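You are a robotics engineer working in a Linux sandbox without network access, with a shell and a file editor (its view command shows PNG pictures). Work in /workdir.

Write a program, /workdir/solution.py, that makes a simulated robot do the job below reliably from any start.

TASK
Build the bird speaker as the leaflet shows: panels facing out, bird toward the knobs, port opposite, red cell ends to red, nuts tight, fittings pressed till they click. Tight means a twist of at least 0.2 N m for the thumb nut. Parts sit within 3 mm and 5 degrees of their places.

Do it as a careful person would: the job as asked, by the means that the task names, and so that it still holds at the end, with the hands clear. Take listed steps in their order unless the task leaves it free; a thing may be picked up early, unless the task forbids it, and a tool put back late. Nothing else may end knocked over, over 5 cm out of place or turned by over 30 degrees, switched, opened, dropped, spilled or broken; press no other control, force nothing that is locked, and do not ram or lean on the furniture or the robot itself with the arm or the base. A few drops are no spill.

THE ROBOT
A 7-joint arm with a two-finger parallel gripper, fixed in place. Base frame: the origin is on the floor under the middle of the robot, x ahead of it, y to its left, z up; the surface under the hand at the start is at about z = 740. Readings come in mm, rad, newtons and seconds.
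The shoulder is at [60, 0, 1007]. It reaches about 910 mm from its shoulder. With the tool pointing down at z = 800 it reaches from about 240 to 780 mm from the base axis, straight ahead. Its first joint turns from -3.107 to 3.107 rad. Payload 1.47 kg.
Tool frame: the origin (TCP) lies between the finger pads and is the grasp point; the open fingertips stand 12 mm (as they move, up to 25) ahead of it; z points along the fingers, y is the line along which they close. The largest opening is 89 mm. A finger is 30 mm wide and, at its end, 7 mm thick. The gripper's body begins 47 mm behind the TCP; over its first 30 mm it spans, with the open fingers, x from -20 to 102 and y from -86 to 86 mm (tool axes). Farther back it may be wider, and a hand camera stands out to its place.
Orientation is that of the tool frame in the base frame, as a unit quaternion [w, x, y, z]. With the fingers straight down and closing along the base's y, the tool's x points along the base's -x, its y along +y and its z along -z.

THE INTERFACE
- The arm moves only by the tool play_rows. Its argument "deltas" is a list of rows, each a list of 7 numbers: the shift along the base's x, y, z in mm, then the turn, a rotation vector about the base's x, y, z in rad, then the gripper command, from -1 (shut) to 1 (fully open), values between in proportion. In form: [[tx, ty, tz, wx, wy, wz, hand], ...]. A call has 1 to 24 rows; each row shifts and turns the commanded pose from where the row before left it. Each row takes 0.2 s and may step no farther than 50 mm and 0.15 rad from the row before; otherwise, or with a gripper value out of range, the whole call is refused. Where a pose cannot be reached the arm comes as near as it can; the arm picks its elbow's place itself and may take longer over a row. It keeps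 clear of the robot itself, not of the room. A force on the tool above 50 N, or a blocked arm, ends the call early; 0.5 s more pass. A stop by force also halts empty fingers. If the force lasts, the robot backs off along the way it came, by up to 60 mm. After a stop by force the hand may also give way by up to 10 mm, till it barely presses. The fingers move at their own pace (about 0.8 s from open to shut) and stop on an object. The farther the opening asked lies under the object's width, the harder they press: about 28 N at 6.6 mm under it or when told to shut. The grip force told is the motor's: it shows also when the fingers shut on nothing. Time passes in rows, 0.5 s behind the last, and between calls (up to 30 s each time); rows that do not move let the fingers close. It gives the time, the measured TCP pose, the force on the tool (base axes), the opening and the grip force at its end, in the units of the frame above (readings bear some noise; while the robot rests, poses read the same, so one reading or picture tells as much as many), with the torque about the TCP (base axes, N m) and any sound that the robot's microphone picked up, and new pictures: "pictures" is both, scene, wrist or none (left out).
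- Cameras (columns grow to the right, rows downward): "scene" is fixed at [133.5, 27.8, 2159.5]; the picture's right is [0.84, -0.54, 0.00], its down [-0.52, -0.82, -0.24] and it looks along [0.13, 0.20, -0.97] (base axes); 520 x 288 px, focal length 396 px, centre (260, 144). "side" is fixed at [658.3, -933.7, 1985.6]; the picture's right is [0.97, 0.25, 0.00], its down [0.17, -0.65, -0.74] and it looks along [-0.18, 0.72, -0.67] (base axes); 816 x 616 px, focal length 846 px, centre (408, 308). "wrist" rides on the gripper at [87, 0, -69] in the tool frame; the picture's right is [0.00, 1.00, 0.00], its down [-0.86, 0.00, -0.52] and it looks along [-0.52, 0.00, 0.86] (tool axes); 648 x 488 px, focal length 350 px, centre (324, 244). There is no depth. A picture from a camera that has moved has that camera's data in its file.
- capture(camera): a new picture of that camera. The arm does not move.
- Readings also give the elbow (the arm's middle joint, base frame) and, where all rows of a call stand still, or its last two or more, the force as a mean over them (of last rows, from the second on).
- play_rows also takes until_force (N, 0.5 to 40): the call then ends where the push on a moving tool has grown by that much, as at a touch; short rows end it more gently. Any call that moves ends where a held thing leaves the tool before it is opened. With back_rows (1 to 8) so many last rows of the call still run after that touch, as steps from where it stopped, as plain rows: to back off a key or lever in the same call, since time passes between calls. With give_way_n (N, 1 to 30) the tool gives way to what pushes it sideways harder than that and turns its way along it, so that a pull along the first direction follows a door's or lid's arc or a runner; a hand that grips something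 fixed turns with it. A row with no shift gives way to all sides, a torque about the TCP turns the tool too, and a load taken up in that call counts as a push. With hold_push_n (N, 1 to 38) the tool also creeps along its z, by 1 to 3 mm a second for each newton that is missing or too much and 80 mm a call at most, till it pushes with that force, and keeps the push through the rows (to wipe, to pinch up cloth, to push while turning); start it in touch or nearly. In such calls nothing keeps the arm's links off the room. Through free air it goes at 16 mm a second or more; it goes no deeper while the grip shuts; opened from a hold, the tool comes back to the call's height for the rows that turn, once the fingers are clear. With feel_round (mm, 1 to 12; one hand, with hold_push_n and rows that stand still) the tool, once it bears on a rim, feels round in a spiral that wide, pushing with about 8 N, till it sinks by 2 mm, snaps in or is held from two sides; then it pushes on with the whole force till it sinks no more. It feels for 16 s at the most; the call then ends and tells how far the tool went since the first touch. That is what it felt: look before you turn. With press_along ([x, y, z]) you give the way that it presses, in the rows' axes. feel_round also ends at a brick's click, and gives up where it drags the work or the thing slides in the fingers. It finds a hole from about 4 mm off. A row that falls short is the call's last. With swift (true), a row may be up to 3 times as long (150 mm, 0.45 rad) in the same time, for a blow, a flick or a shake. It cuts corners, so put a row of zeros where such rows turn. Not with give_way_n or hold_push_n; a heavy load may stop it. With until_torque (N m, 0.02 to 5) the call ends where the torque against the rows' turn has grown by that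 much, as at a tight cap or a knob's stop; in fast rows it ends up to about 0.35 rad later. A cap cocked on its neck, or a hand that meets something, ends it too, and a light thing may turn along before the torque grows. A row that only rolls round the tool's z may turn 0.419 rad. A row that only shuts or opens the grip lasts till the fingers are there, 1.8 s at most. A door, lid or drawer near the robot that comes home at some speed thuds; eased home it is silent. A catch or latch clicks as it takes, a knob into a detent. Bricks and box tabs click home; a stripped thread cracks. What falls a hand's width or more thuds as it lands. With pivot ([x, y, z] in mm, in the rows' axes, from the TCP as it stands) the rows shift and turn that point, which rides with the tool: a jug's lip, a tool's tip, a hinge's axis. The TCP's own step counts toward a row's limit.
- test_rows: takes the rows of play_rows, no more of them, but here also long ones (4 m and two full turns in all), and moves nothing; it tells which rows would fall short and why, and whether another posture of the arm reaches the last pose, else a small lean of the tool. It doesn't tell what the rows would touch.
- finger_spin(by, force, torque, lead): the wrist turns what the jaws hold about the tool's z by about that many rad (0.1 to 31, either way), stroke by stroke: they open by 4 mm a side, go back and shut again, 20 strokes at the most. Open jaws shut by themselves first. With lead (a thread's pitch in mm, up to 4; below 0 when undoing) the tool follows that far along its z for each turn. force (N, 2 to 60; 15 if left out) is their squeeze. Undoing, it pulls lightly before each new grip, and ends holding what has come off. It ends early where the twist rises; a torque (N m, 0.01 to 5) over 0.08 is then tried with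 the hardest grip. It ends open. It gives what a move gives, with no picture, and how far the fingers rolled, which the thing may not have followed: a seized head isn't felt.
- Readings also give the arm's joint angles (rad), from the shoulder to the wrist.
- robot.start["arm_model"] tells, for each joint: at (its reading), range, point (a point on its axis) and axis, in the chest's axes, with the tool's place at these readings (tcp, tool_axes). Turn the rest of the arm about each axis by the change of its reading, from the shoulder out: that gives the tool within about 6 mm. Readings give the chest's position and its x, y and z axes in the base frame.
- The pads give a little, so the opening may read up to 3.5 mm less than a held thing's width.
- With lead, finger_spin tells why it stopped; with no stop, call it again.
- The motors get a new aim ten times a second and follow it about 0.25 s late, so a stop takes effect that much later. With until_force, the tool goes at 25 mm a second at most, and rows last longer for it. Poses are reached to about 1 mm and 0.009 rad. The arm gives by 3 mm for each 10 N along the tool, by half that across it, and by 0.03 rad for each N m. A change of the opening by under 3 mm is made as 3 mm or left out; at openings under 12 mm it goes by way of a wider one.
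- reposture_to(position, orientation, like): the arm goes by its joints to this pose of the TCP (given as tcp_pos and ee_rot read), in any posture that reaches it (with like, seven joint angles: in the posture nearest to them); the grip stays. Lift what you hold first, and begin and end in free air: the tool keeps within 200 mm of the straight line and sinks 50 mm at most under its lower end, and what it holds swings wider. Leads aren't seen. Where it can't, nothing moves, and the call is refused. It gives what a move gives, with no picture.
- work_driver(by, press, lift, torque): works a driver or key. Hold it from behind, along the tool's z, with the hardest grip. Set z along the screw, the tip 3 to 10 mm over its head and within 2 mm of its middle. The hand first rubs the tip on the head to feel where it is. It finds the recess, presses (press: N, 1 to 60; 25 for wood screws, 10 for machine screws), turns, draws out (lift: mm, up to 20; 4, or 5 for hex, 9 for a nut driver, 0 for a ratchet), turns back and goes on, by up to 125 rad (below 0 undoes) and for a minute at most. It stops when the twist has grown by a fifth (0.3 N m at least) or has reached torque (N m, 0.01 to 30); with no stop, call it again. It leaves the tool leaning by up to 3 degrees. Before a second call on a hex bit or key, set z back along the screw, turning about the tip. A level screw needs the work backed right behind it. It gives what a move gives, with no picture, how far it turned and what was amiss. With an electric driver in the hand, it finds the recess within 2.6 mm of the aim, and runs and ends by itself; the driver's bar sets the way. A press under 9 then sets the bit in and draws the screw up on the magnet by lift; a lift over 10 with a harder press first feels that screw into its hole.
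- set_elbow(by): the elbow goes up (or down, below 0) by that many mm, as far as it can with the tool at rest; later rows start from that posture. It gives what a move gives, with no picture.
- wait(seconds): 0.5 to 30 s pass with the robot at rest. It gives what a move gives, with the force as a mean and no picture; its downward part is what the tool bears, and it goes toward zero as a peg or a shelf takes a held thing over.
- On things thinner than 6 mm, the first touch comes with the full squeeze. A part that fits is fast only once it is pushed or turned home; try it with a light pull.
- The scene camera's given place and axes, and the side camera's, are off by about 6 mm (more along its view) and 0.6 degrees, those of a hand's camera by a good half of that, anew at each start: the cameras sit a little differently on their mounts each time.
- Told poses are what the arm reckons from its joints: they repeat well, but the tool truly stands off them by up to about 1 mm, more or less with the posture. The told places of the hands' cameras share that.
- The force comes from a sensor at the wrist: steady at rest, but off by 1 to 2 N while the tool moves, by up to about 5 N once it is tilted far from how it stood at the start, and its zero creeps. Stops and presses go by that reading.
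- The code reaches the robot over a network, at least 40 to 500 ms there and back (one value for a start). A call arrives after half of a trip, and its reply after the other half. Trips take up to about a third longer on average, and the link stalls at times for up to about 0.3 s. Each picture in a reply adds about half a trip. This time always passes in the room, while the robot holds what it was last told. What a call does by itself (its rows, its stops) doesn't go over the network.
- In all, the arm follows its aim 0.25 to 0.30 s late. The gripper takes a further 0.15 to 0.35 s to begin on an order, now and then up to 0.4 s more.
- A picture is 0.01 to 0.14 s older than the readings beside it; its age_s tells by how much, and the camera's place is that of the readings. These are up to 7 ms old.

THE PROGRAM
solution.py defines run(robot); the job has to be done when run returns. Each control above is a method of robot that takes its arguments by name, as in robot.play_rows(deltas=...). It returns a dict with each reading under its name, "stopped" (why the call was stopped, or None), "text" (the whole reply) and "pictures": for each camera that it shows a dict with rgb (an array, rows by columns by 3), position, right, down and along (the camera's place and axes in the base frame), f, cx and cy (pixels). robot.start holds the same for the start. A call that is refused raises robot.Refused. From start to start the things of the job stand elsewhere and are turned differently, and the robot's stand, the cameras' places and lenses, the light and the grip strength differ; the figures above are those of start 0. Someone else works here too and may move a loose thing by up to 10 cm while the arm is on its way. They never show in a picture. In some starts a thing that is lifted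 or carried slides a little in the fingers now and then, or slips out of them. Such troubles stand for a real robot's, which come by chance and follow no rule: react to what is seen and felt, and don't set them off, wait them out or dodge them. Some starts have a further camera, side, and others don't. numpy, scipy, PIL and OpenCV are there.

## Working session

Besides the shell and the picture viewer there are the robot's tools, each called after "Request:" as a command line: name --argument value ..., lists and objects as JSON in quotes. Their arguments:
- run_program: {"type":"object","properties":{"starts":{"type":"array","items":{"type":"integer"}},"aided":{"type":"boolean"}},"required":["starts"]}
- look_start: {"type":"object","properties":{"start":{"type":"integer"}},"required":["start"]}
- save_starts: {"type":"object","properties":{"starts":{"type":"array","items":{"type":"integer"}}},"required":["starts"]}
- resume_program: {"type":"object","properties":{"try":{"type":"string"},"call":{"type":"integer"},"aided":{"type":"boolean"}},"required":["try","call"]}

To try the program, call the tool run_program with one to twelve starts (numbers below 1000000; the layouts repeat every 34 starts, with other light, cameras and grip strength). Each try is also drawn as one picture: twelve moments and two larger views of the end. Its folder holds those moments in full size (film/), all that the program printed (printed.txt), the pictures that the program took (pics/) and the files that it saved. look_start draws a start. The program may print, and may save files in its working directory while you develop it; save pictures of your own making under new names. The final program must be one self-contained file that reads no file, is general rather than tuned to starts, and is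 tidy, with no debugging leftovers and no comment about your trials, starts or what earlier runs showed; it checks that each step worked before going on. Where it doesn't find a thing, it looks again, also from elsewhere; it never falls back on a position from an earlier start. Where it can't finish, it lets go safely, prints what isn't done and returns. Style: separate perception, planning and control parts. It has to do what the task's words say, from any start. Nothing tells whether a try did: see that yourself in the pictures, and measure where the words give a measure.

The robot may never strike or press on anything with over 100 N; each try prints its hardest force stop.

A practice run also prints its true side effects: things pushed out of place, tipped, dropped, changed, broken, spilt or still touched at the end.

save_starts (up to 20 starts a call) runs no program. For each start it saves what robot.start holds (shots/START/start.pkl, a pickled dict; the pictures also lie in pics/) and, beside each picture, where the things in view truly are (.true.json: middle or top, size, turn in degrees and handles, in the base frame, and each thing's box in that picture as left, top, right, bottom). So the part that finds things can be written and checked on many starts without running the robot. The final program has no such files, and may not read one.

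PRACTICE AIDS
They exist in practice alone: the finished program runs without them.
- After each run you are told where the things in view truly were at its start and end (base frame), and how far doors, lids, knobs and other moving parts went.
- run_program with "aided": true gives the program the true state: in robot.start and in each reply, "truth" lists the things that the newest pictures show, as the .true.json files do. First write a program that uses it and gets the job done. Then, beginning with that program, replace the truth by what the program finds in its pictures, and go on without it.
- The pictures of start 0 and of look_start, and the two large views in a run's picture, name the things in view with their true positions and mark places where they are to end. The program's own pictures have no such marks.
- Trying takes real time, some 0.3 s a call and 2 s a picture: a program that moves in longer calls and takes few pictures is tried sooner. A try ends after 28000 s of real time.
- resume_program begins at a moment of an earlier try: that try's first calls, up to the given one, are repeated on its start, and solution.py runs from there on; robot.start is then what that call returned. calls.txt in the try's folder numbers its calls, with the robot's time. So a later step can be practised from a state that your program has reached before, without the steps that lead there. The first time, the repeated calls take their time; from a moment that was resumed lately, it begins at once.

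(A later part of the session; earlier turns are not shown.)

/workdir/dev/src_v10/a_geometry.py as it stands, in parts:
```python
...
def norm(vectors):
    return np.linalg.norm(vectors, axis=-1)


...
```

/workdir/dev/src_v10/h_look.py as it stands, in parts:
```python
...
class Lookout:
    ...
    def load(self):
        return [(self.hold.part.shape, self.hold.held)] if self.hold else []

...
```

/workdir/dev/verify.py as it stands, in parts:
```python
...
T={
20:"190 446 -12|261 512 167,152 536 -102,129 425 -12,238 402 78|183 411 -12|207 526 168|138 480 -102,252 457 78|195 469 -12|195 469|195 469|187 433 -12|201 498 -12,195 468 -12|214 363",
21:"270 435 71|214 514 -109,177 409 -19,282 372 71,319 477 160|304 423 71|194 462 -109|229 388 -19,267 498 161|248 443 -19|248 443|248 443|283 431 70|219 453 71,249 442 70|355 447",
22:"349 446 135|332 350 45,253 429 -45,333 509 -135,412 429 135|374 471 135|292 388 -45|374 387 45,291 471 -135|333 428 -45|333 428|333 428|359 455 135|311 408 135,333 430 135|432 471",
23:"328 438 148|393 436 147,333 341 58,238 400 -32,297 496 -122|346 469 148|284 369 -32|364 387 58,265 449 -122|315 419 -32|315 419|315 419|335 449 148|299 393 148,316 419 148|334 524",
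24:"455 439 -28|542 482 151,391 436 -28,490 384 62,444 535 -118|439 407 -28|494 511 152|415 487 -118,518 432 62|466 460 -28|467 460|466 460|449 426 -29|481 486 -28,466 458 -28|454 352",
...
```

View /workdir/v/end0.png

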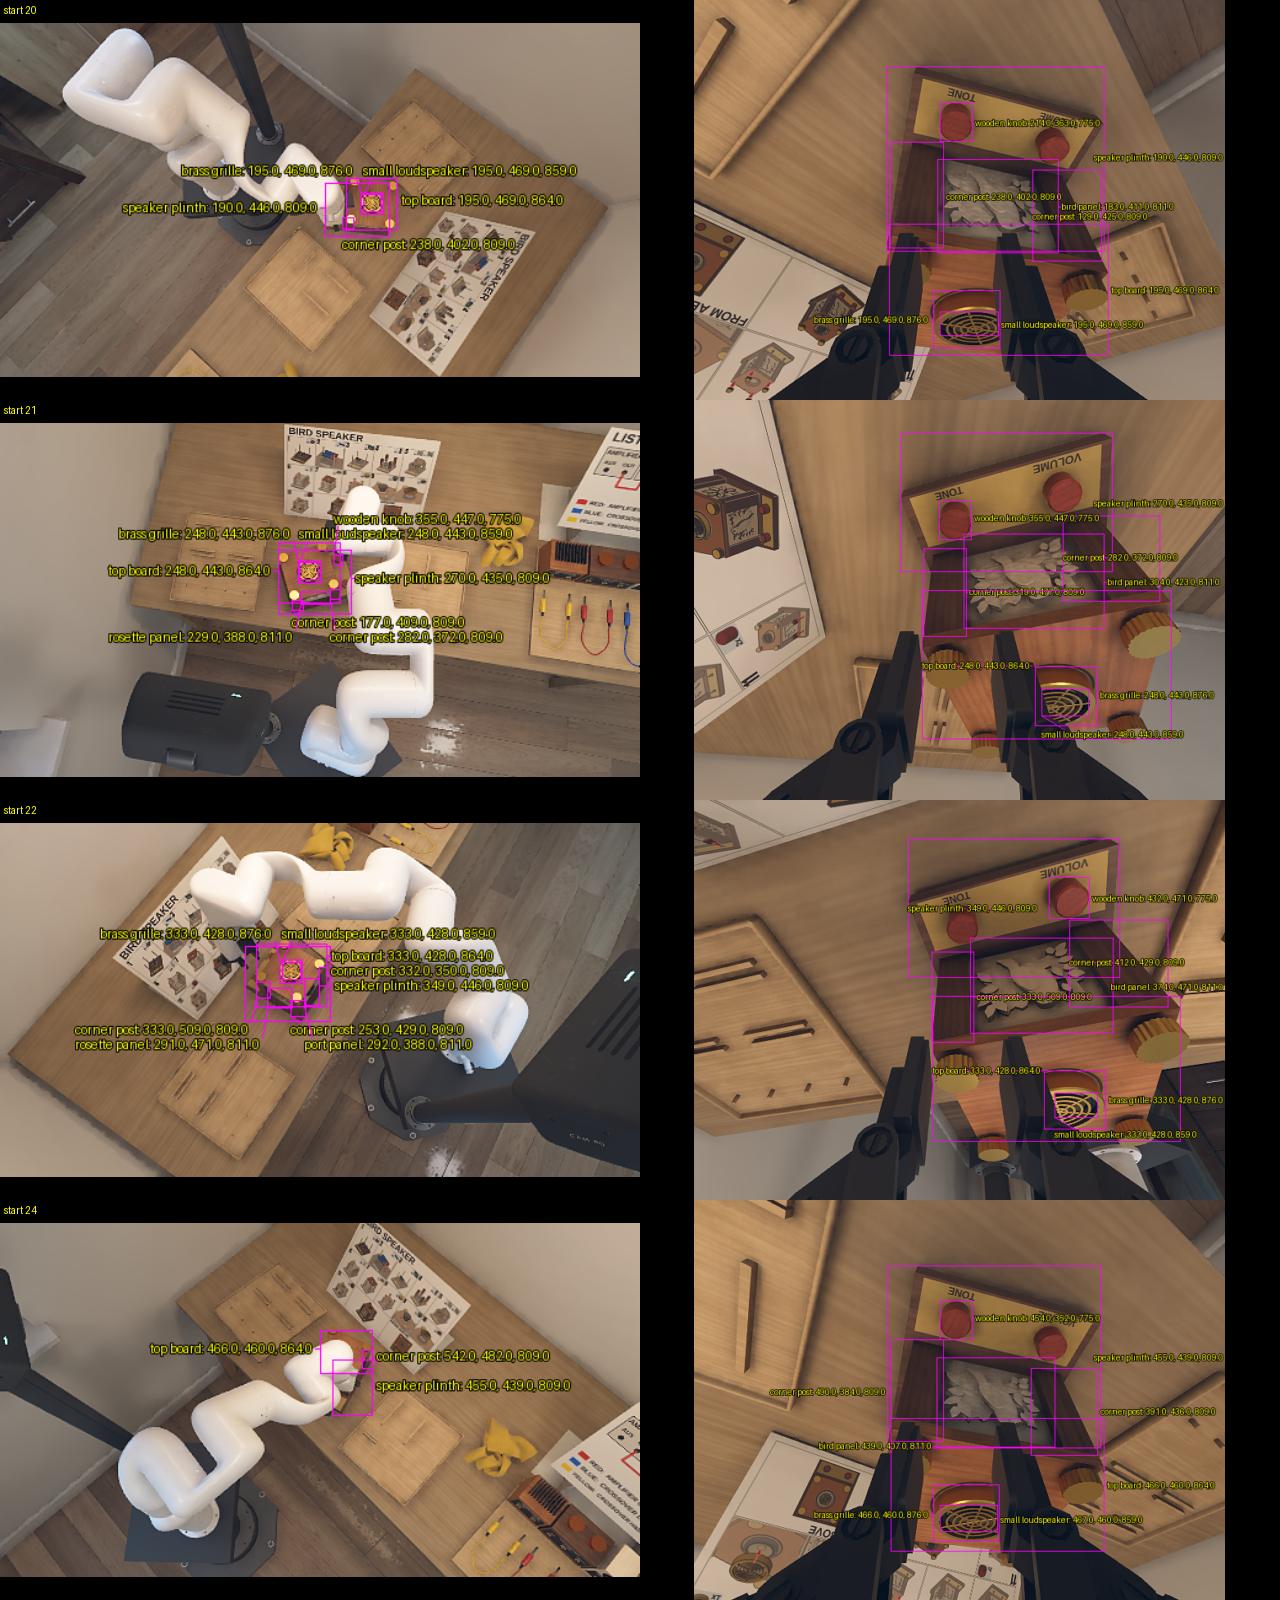

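View /workdir/v/end1.png

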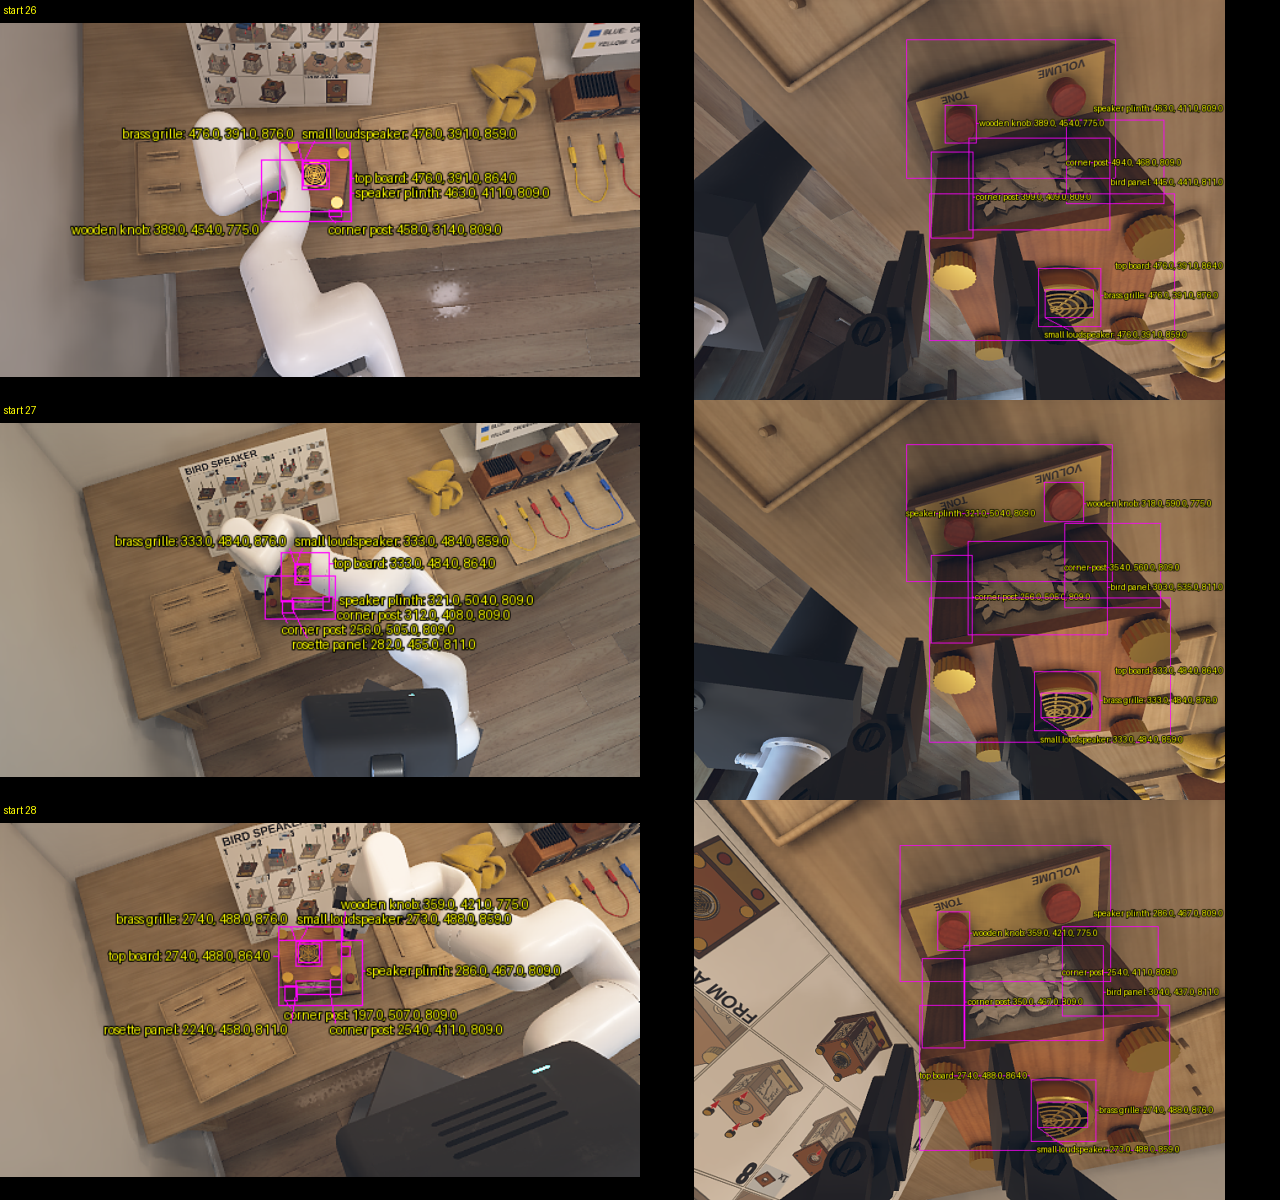

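View /workdir/v/end2.png

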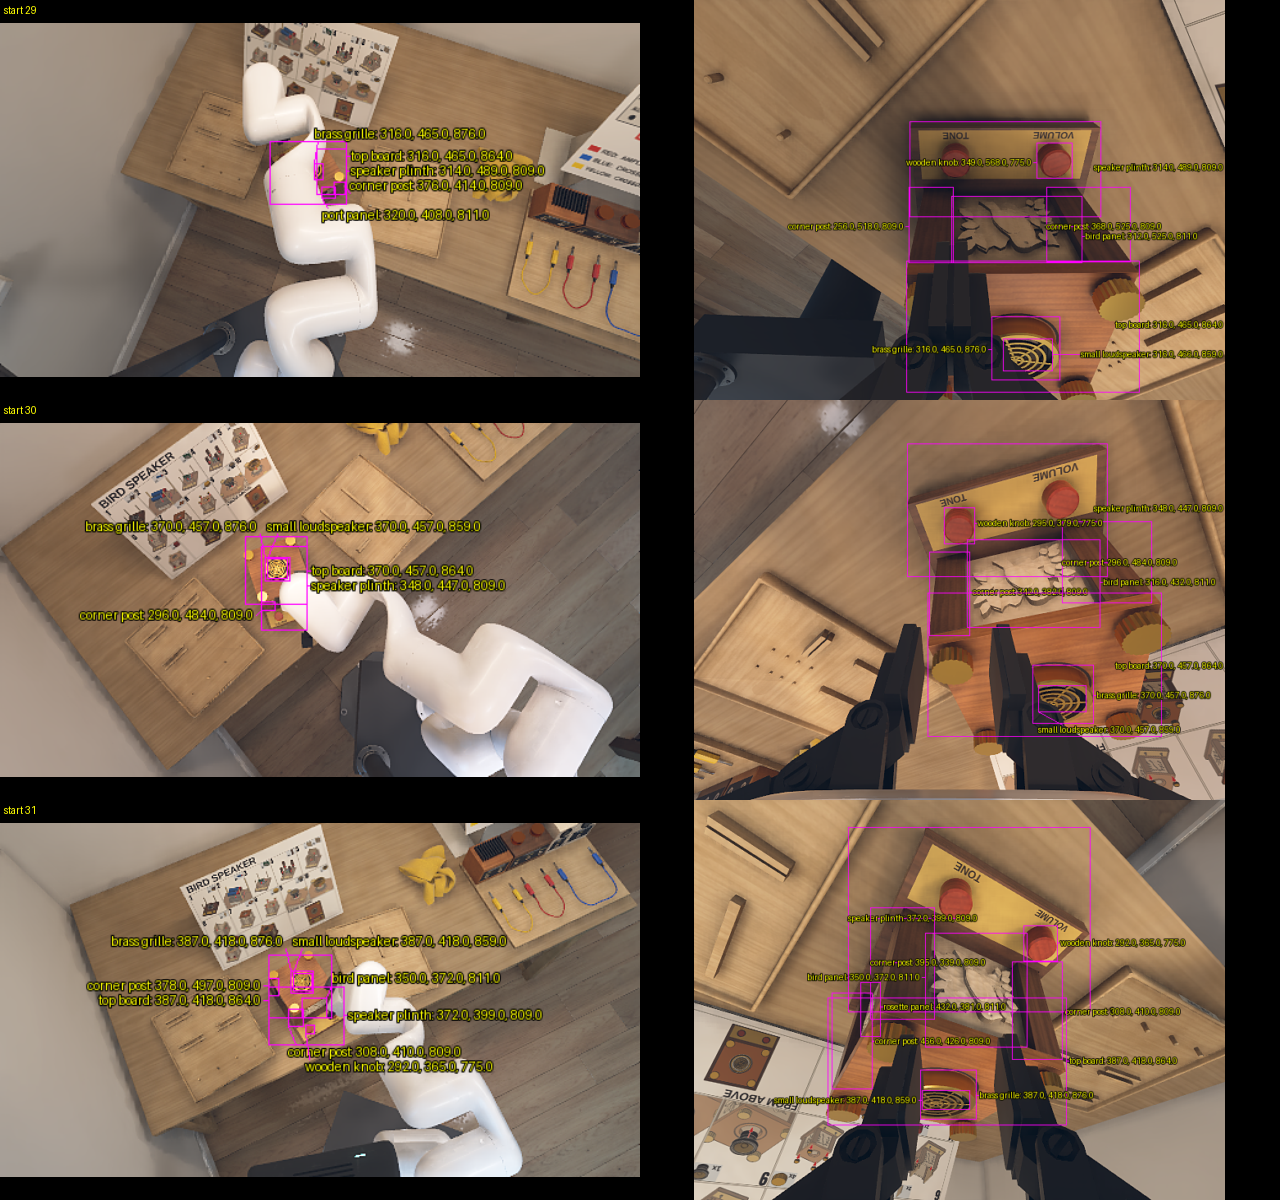

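```bash
cd /workdir; cat runs/052_start20/pics/669_wrist.json; echo; sed -n 1,60p dev/verify.py | cut -c1-200
```

```text
{"position": [534.0, 102.8, 868.7], "right": [-0.4995, -0.8663, 0.0028], "down": [-0.6597, 0.3825, 0.647], "along": [-0.5615, 0.3212, -0.7625], "f": 349.9, "cx": 324.0, "cy": 244.0, "age_s": 0.04}
# end poses as told after run 052: plinth, posts, bird, port, rosettes, board, speaker, grille, card, cells, knob
import numpy as np
T={
20:"190 446 -12|261 512 167,152 536 -102,129 425 -12,238 402 78|183 411 -12|207 526 168|138 480 -102,252 457 78|195 469 -12|195 469|195 469|187 433 -12|201 498 -12,195 468 -12|214 363",
21:"270 435 71|214 514 -109,177 409 -19,282 372 71,319 477 160|304 423 71|194 462 -109|229 388 -19,267 498 161|248 443 -19|248 443|248 443|283 431 70|219 453 71,249 442 70|355 447",
22:"349 446 135|332 350 45,253 429 -45,333 509 -135,412 429 135|374 471 135|292 388 -45|374 387 45,291 471 -135|333 428 -45|333 428|333 428|359 455 135|311 408 135,333 430 135|432 471",
23:"328 438 148|393 436 147,333 341 58,238 400 -32,297 496 -122|346 469 148|284 369 -32|364 387 58,265 449 -122|315 419 -32|315 419|315 419|335 449 148|299 393 148,316 419 148|334 524",
24:"455 439 -28|542 482 151,391 436 -28,490 384 62,444 535 -118|439 407 -28|494 511 152|415 487 -118,518 432 62|466 460 -28|467 460|466 460|449 426 -29|481 486 -28,466 458 -28|454 352",
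25:"427 443 -43|522 464 136,439 540 -133,364 457 -42,447 382 47|403 417 -42|482 504 138|400 501 -132,486 422 48|443 461 -43|443 461|443 461|418 434 -43|463 483 -43,442 460 -43|405 360",
26:"463 411 -148|494 468 -148,458 314 32,553 373 121,399 409 -58|445 441 -148|506 342 32|526 422 122,426 360 -58|476 391 -58|476 391|476 391|457 422 -148|492 365 -148,475 391 -148|389 454",
27:"321 504 -150|312 408 30,256 505 -60,410 463 120,354 560 -150|303 535 -150|362 434 30|384 513 120,282 455 -60|333 484 -60|333 484|333 484|314 516 -150|348 458 -150,332 485 -150|318 590",
28:"286 467 31|350 467 121,197 507 -59,294 564 -150,254 411 30|304 437 30|245 537 -150|224 458 -59,325 516 120|274 488 -60|273 488|274 488|293 455 30|258 513 30,274 486 31|359 421",
29:"314 489 -176|264 406 4,368 525 -176,376 414 94,256 518 -86|312 525 -176|320 408 4|374 469 94,258 461 -86|316 465 4|316 466|316 465|314 503 -176|318 436 -176,316 466 -176|349 568",
30:"348 447 -66|342 382 25,296 484 -66,444 429 115,398 531 -156|316 432 -66|423 481 114|346 510 -156,394 403 24|370 457 -66|370 457|370 457|336 441 -66|397 469 -65,369 456 -65|295 379",
31:"372 399 -39|466 426 141,395 339 51,378 497 -129,308 410 -39|350 372 -39|423 463 141|341 454 -129,432 381 51|387 418 -39|387 418|387 418|363 389 -39|405 441 -39,386 417 -39|292 365"}
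SEATS=[[(-56,-56,0),(56,-56,90),(56,56,180),(-56,56,-90)],[(0,-58.8,0)],[(0,58.8,180)],[(58.8,0,90),(-58.8,0,-90)],[(0,0,a) for a in (0,90,180,-90)],[(0,0)],[(0,0)],[(0,-36.5,0)],[(0,30,0),(0,-1,0)],[
for k,s in T.items():
    G=[[np.array(p.split(),float) for p in g.split(',')] for g in s.split('|')]; P=G[0][0]; a=np.radians(P[2]); R=np.array([[np.cos(a),np.sin(a)],[-np.sin(a),np.cos(a)]])
    d=t=0
    for g,seats in zip(G[1:],SEATS):
        for p in g:
            q=R@(p[:2]-P[:2])-(0,23.5)
            e=min((round(np.hypot(*(q-s[:2])),2),abs((p[2]-P[2]-s[2]+180)%360-180) if len(s)>2 else 0) for s in seats); d=max(d,e[0]); t=max(t,e[1])
    print(k,'worst',d,'mm',t,'deg')
```

```bash
cd /workdir; cat > dev/cells.py <<'E'
import numpy as np, json, glob, cv2, re
src=open('dev/verify.py').read().split('SEATS=')[0]; ns={}; exec(src,ns); T=ns['T']
tiles=[]
for s,line in T.items():
    G=[[np.array(p.split(),float) for p in g.split(',')] for g in line.split('|')]
    P=G[0][0]; a=np.radians(P[2]); c=G[5][0][:2]
    ex=np.array([np.cos(a),np.sin(a),0]); ey=np.array([-np.sin(a),np.cos(a),0])
    u,v=np.meshgrid(np.linspace(-70,70,320),np.linspace(70,-70,320))
    W=np.array([c[0],c[1],775.])+u[...,None]*ex+v[...,None]*ey
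    best=[]
    for f in sorted(glob.glob(f'runs/052_start{s}/pics/*_wrist.json')):
        j=json.load(open(f)); d=W-np.array(j['position'])
        z=d@np.array(j['along']); 
        if z.min()<30: continue
        x=j['cx']+j['f']*(d@np.array(j['right']))/z; y=j['cy']+j['f']*(d@np.array(j['down']))/z
        inner=(abs(u)<45)&(v>-15)&(v<45)
        if ((x<0)|(x>647)|(y<0)|(y>487))[inner].any(): continue
        im=cv2.imread(f[:-4]+'png'); r=cv2.remap(im,x.astype('f4'),y.astype('f4'),cv2.INTER_CUBIC)
        q=r.astype(float); blue=(q[...,0]>q[...,2]*1.35)&(q[...,0]>50)
        m1=blue[(abs(u)<22)&(abs(v-30)<6)].mean(); m2=blue[(abs(u)<22)&(abs(v+1)<6)].mean()
        dc=np.array([c[0],c[1],775.])-np.array(j['position']); steep=-dc[2]/np.linalg.norm(dc)
        best.append((min(m1,m2)*steep**2/np.linalg.norm(dc)**.5,f,r))
    _,f,r=max(best,key=lambda b:b[0]); cv2.putText(r,f'{s} {f[-14:-11]}',(4,16),0,.55,(0,255,255),2); tiles.append(r)
cv2.imwrite('v/cells.png',np.vstack([np.hstack(tiles[i:i+4]) for i in (0,4,8)]))
E
python3 dev/cells.py
```

```text
(no output)
```

View /workdir/v/cells.png

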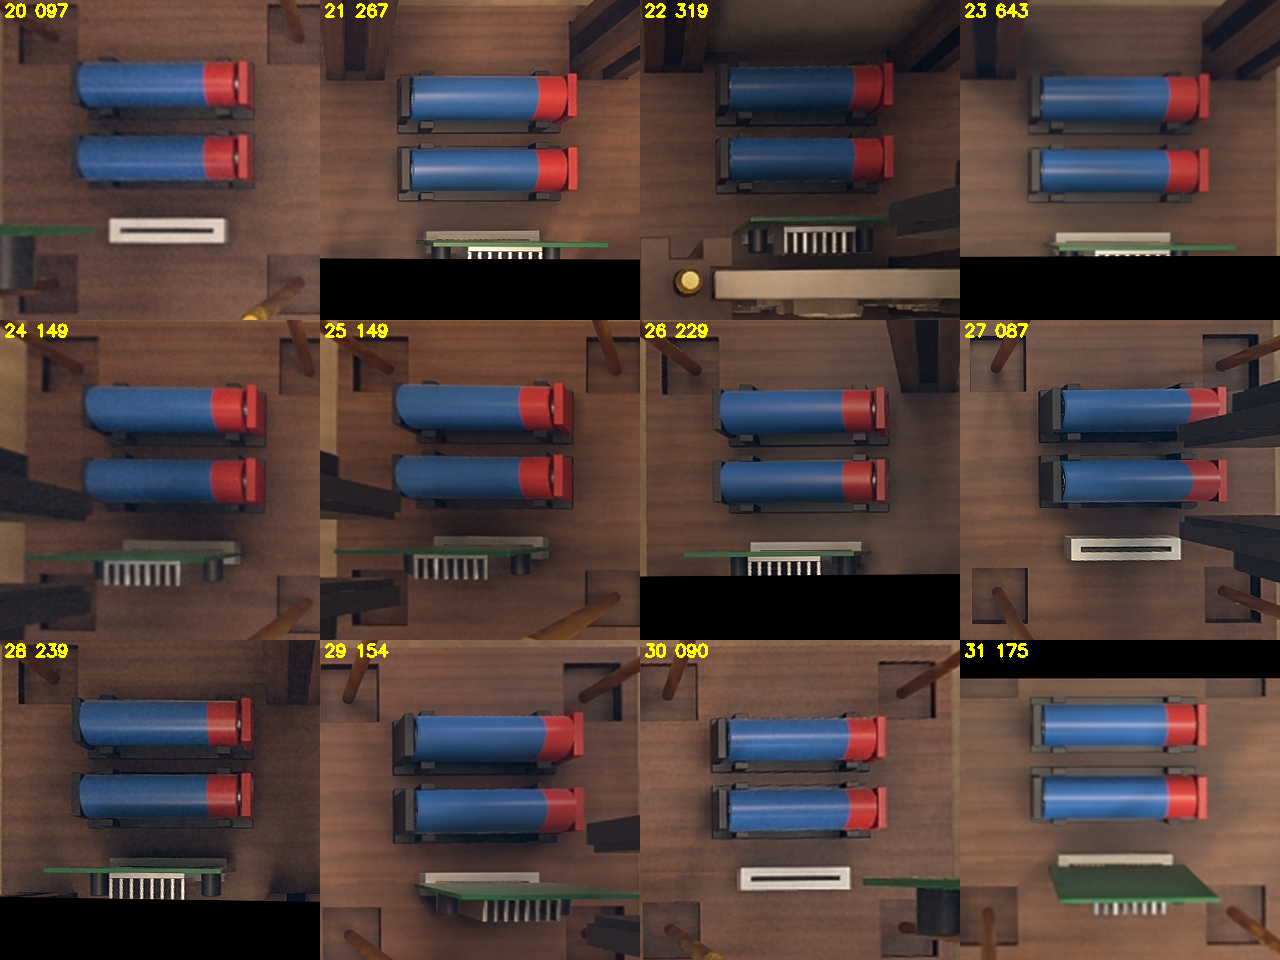

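```bash
cd /workdir; ls runs | sed 's/.*_start//' | sort -n | uniq | tr '\n' ' '; echo; ls runs/052_start23/pics/*.png | sed 's/.*\///' | tr '\n' ' ' | cut -c1-2600; cat dev/pv.py | head -30
```

```text
0 1 2 3 4 5 6 7 8 9 10 11 12 13 14 15 16 17 18 19 20 21 22 23 24 25 26 27 28 29 30 31 34 36 39 40 41 42 46 68 69 70 71 72 73 74 75 76 77 78 79 80 81 82 83 84 85 86 87 103 105 108 111 
000_scene.png 000_side.png 000_wrist.png 004_wrist.png 005_wrist.png 007_wrist.png 008_wrist.png 010_wrist.png 011_wrist.png 013_wrist.png 014_wrist.png 019_wrist.png 022_wrist.png 025_wrist.png 026_wrist.png 028_wrist.png 029_wrist.png 040_wrist.png 041_wrist.png 057_wrist.png 060_wrist.png 070_wrist.png 071_wrist.png 085_wrist.png 088_wrist.png 098_wrist.png 100_wrist.png 1012_wrist.png 1014_wrist.png 1021_wrist.png 1022_wrist.png 1044_wrist.png 118_wrist.png 136_wrist.png 167_wrist.png 186_wrist.png 192_wrist.png 193_wrist.png 194_wrist.png 197_wrist.png 198_wrist.png 219_wrist.png 234_wrist.png 255_wrist.png 273_wrist.png 278_wrist.png 279_wrist.png 280_wrist.png 281_wrist.png 289_wrist.png 291_wrist.png 292_wrist.png 293_wrist.png 296_wrist.png 298_wrist.png 299_wrist.png 300_wrist.png 313_wrist.png 314_wrist.png 316_wrist.png 319_wrist.png 320_wrist.png 322_wrist.png 325_wrist.png 333_wrist.png 338_wrist.png 339_wrist.png 341_wrist.png 343_wrist.png 346_wrist.png 347_wrist.png 349_wrist.png 350_wrist.png 360_wrist.png 361_wrist.png 362_wrist.png 365_wrist.png 367_wrist.png 369_wrist.png 374_wrist.png 382_wrist.png 383_wrist.png 385_wrist.png 388_wrist.png 390_wrist.png 391_wrist.png 393_wrist.png 394_wrist.png 397_wrist.png 399_wrist.png 402_wrist.png 405_wrist.png 407_wrist.png 415_wrist.png 416_wrist.png 417_wrist.png 420_wrist.png 423_wrist.png 425_wrist.png 426_wrist.png 434_wrist.png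 439_wrist.png 440_wrist.png 441_wrist.png 442_wrist.png 445_wrist.png 446_wrist.png 448_wrist.png 450_wrist.png 460_wrist.png 464_wrist.png 465_wrist.png 466_wrist.png 468_wrist.png 470_wrist.png 471_wrist.png 472_wrist.png 474_wrist.png 481_wrist.png 482_wrist.png 483_wrist.png 486_wrist.png 488_wrist.png 490_wrist.png 491_wrist.png 500_wrist.png 501_wrist.png 515_wrist.png 527_wrist.png 529_wrist.png 538_wrist.png 539_wrist.png 553_wrist.png 555_wrist.png 563_wrist.png 564_wrist.png 577_wrist.png 578_wrist.png 584_wrist.png 585_wrist.png 596_wrist.png 600_wrist.png 609_wrist.png 610_wrist.png 643_wrist.png 645_wrist.png 646_wrist.png 647_wrist.png 648_wrist.png 649_wrist.png 650_wrist.png 656_wrist.png 657_wrist.png 666_wrist.png 667_wrist.png 668_wrist.png 675_wrist.png 676_wrist.png 694_wrist.png 696_wrist.png 697_wrist.png 703_wrist.png 704_wrist.png 721_wrist.png 723_wrist.png 725_wrist.png 731_wrist.png 732_wrist.png 747_wrist.png 748_wrist.png 749_wrist.png 755_wrist.png 756_wrist.png 768_wrist.png 769_wrist.png 777_wrist.png 778_wrist.png 798_wrist.png 799_wrist.png 805_wrist.png 807_wrist.png 838_wrist.png 851_wrist.png 852_wrist.png 859_wrist.png 860_wr
# pv.py RUN scale n n n : raw wrist pictures
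exec(open('/workdir/dev/core.py').read())
R=Run(sys.argv[1]); s=float(sys.argv[2]); ims=[]
for a in sys.argv[3:]:
    n=int(a.split(':')[0]); n=min(k for k in R.f if k>=n); im=R.view(n).rgb
    if ':' in a: x0,y0,x1,y1=eval(a.split(':')[1]); im=im[y0:y1,x0:x1]
    im=zoom(im,s).copy(); cv2.putText(im,str(n),(3,14),0,.5,(255,255,0)); ims.append(im)
save(ims,W=1400)
```

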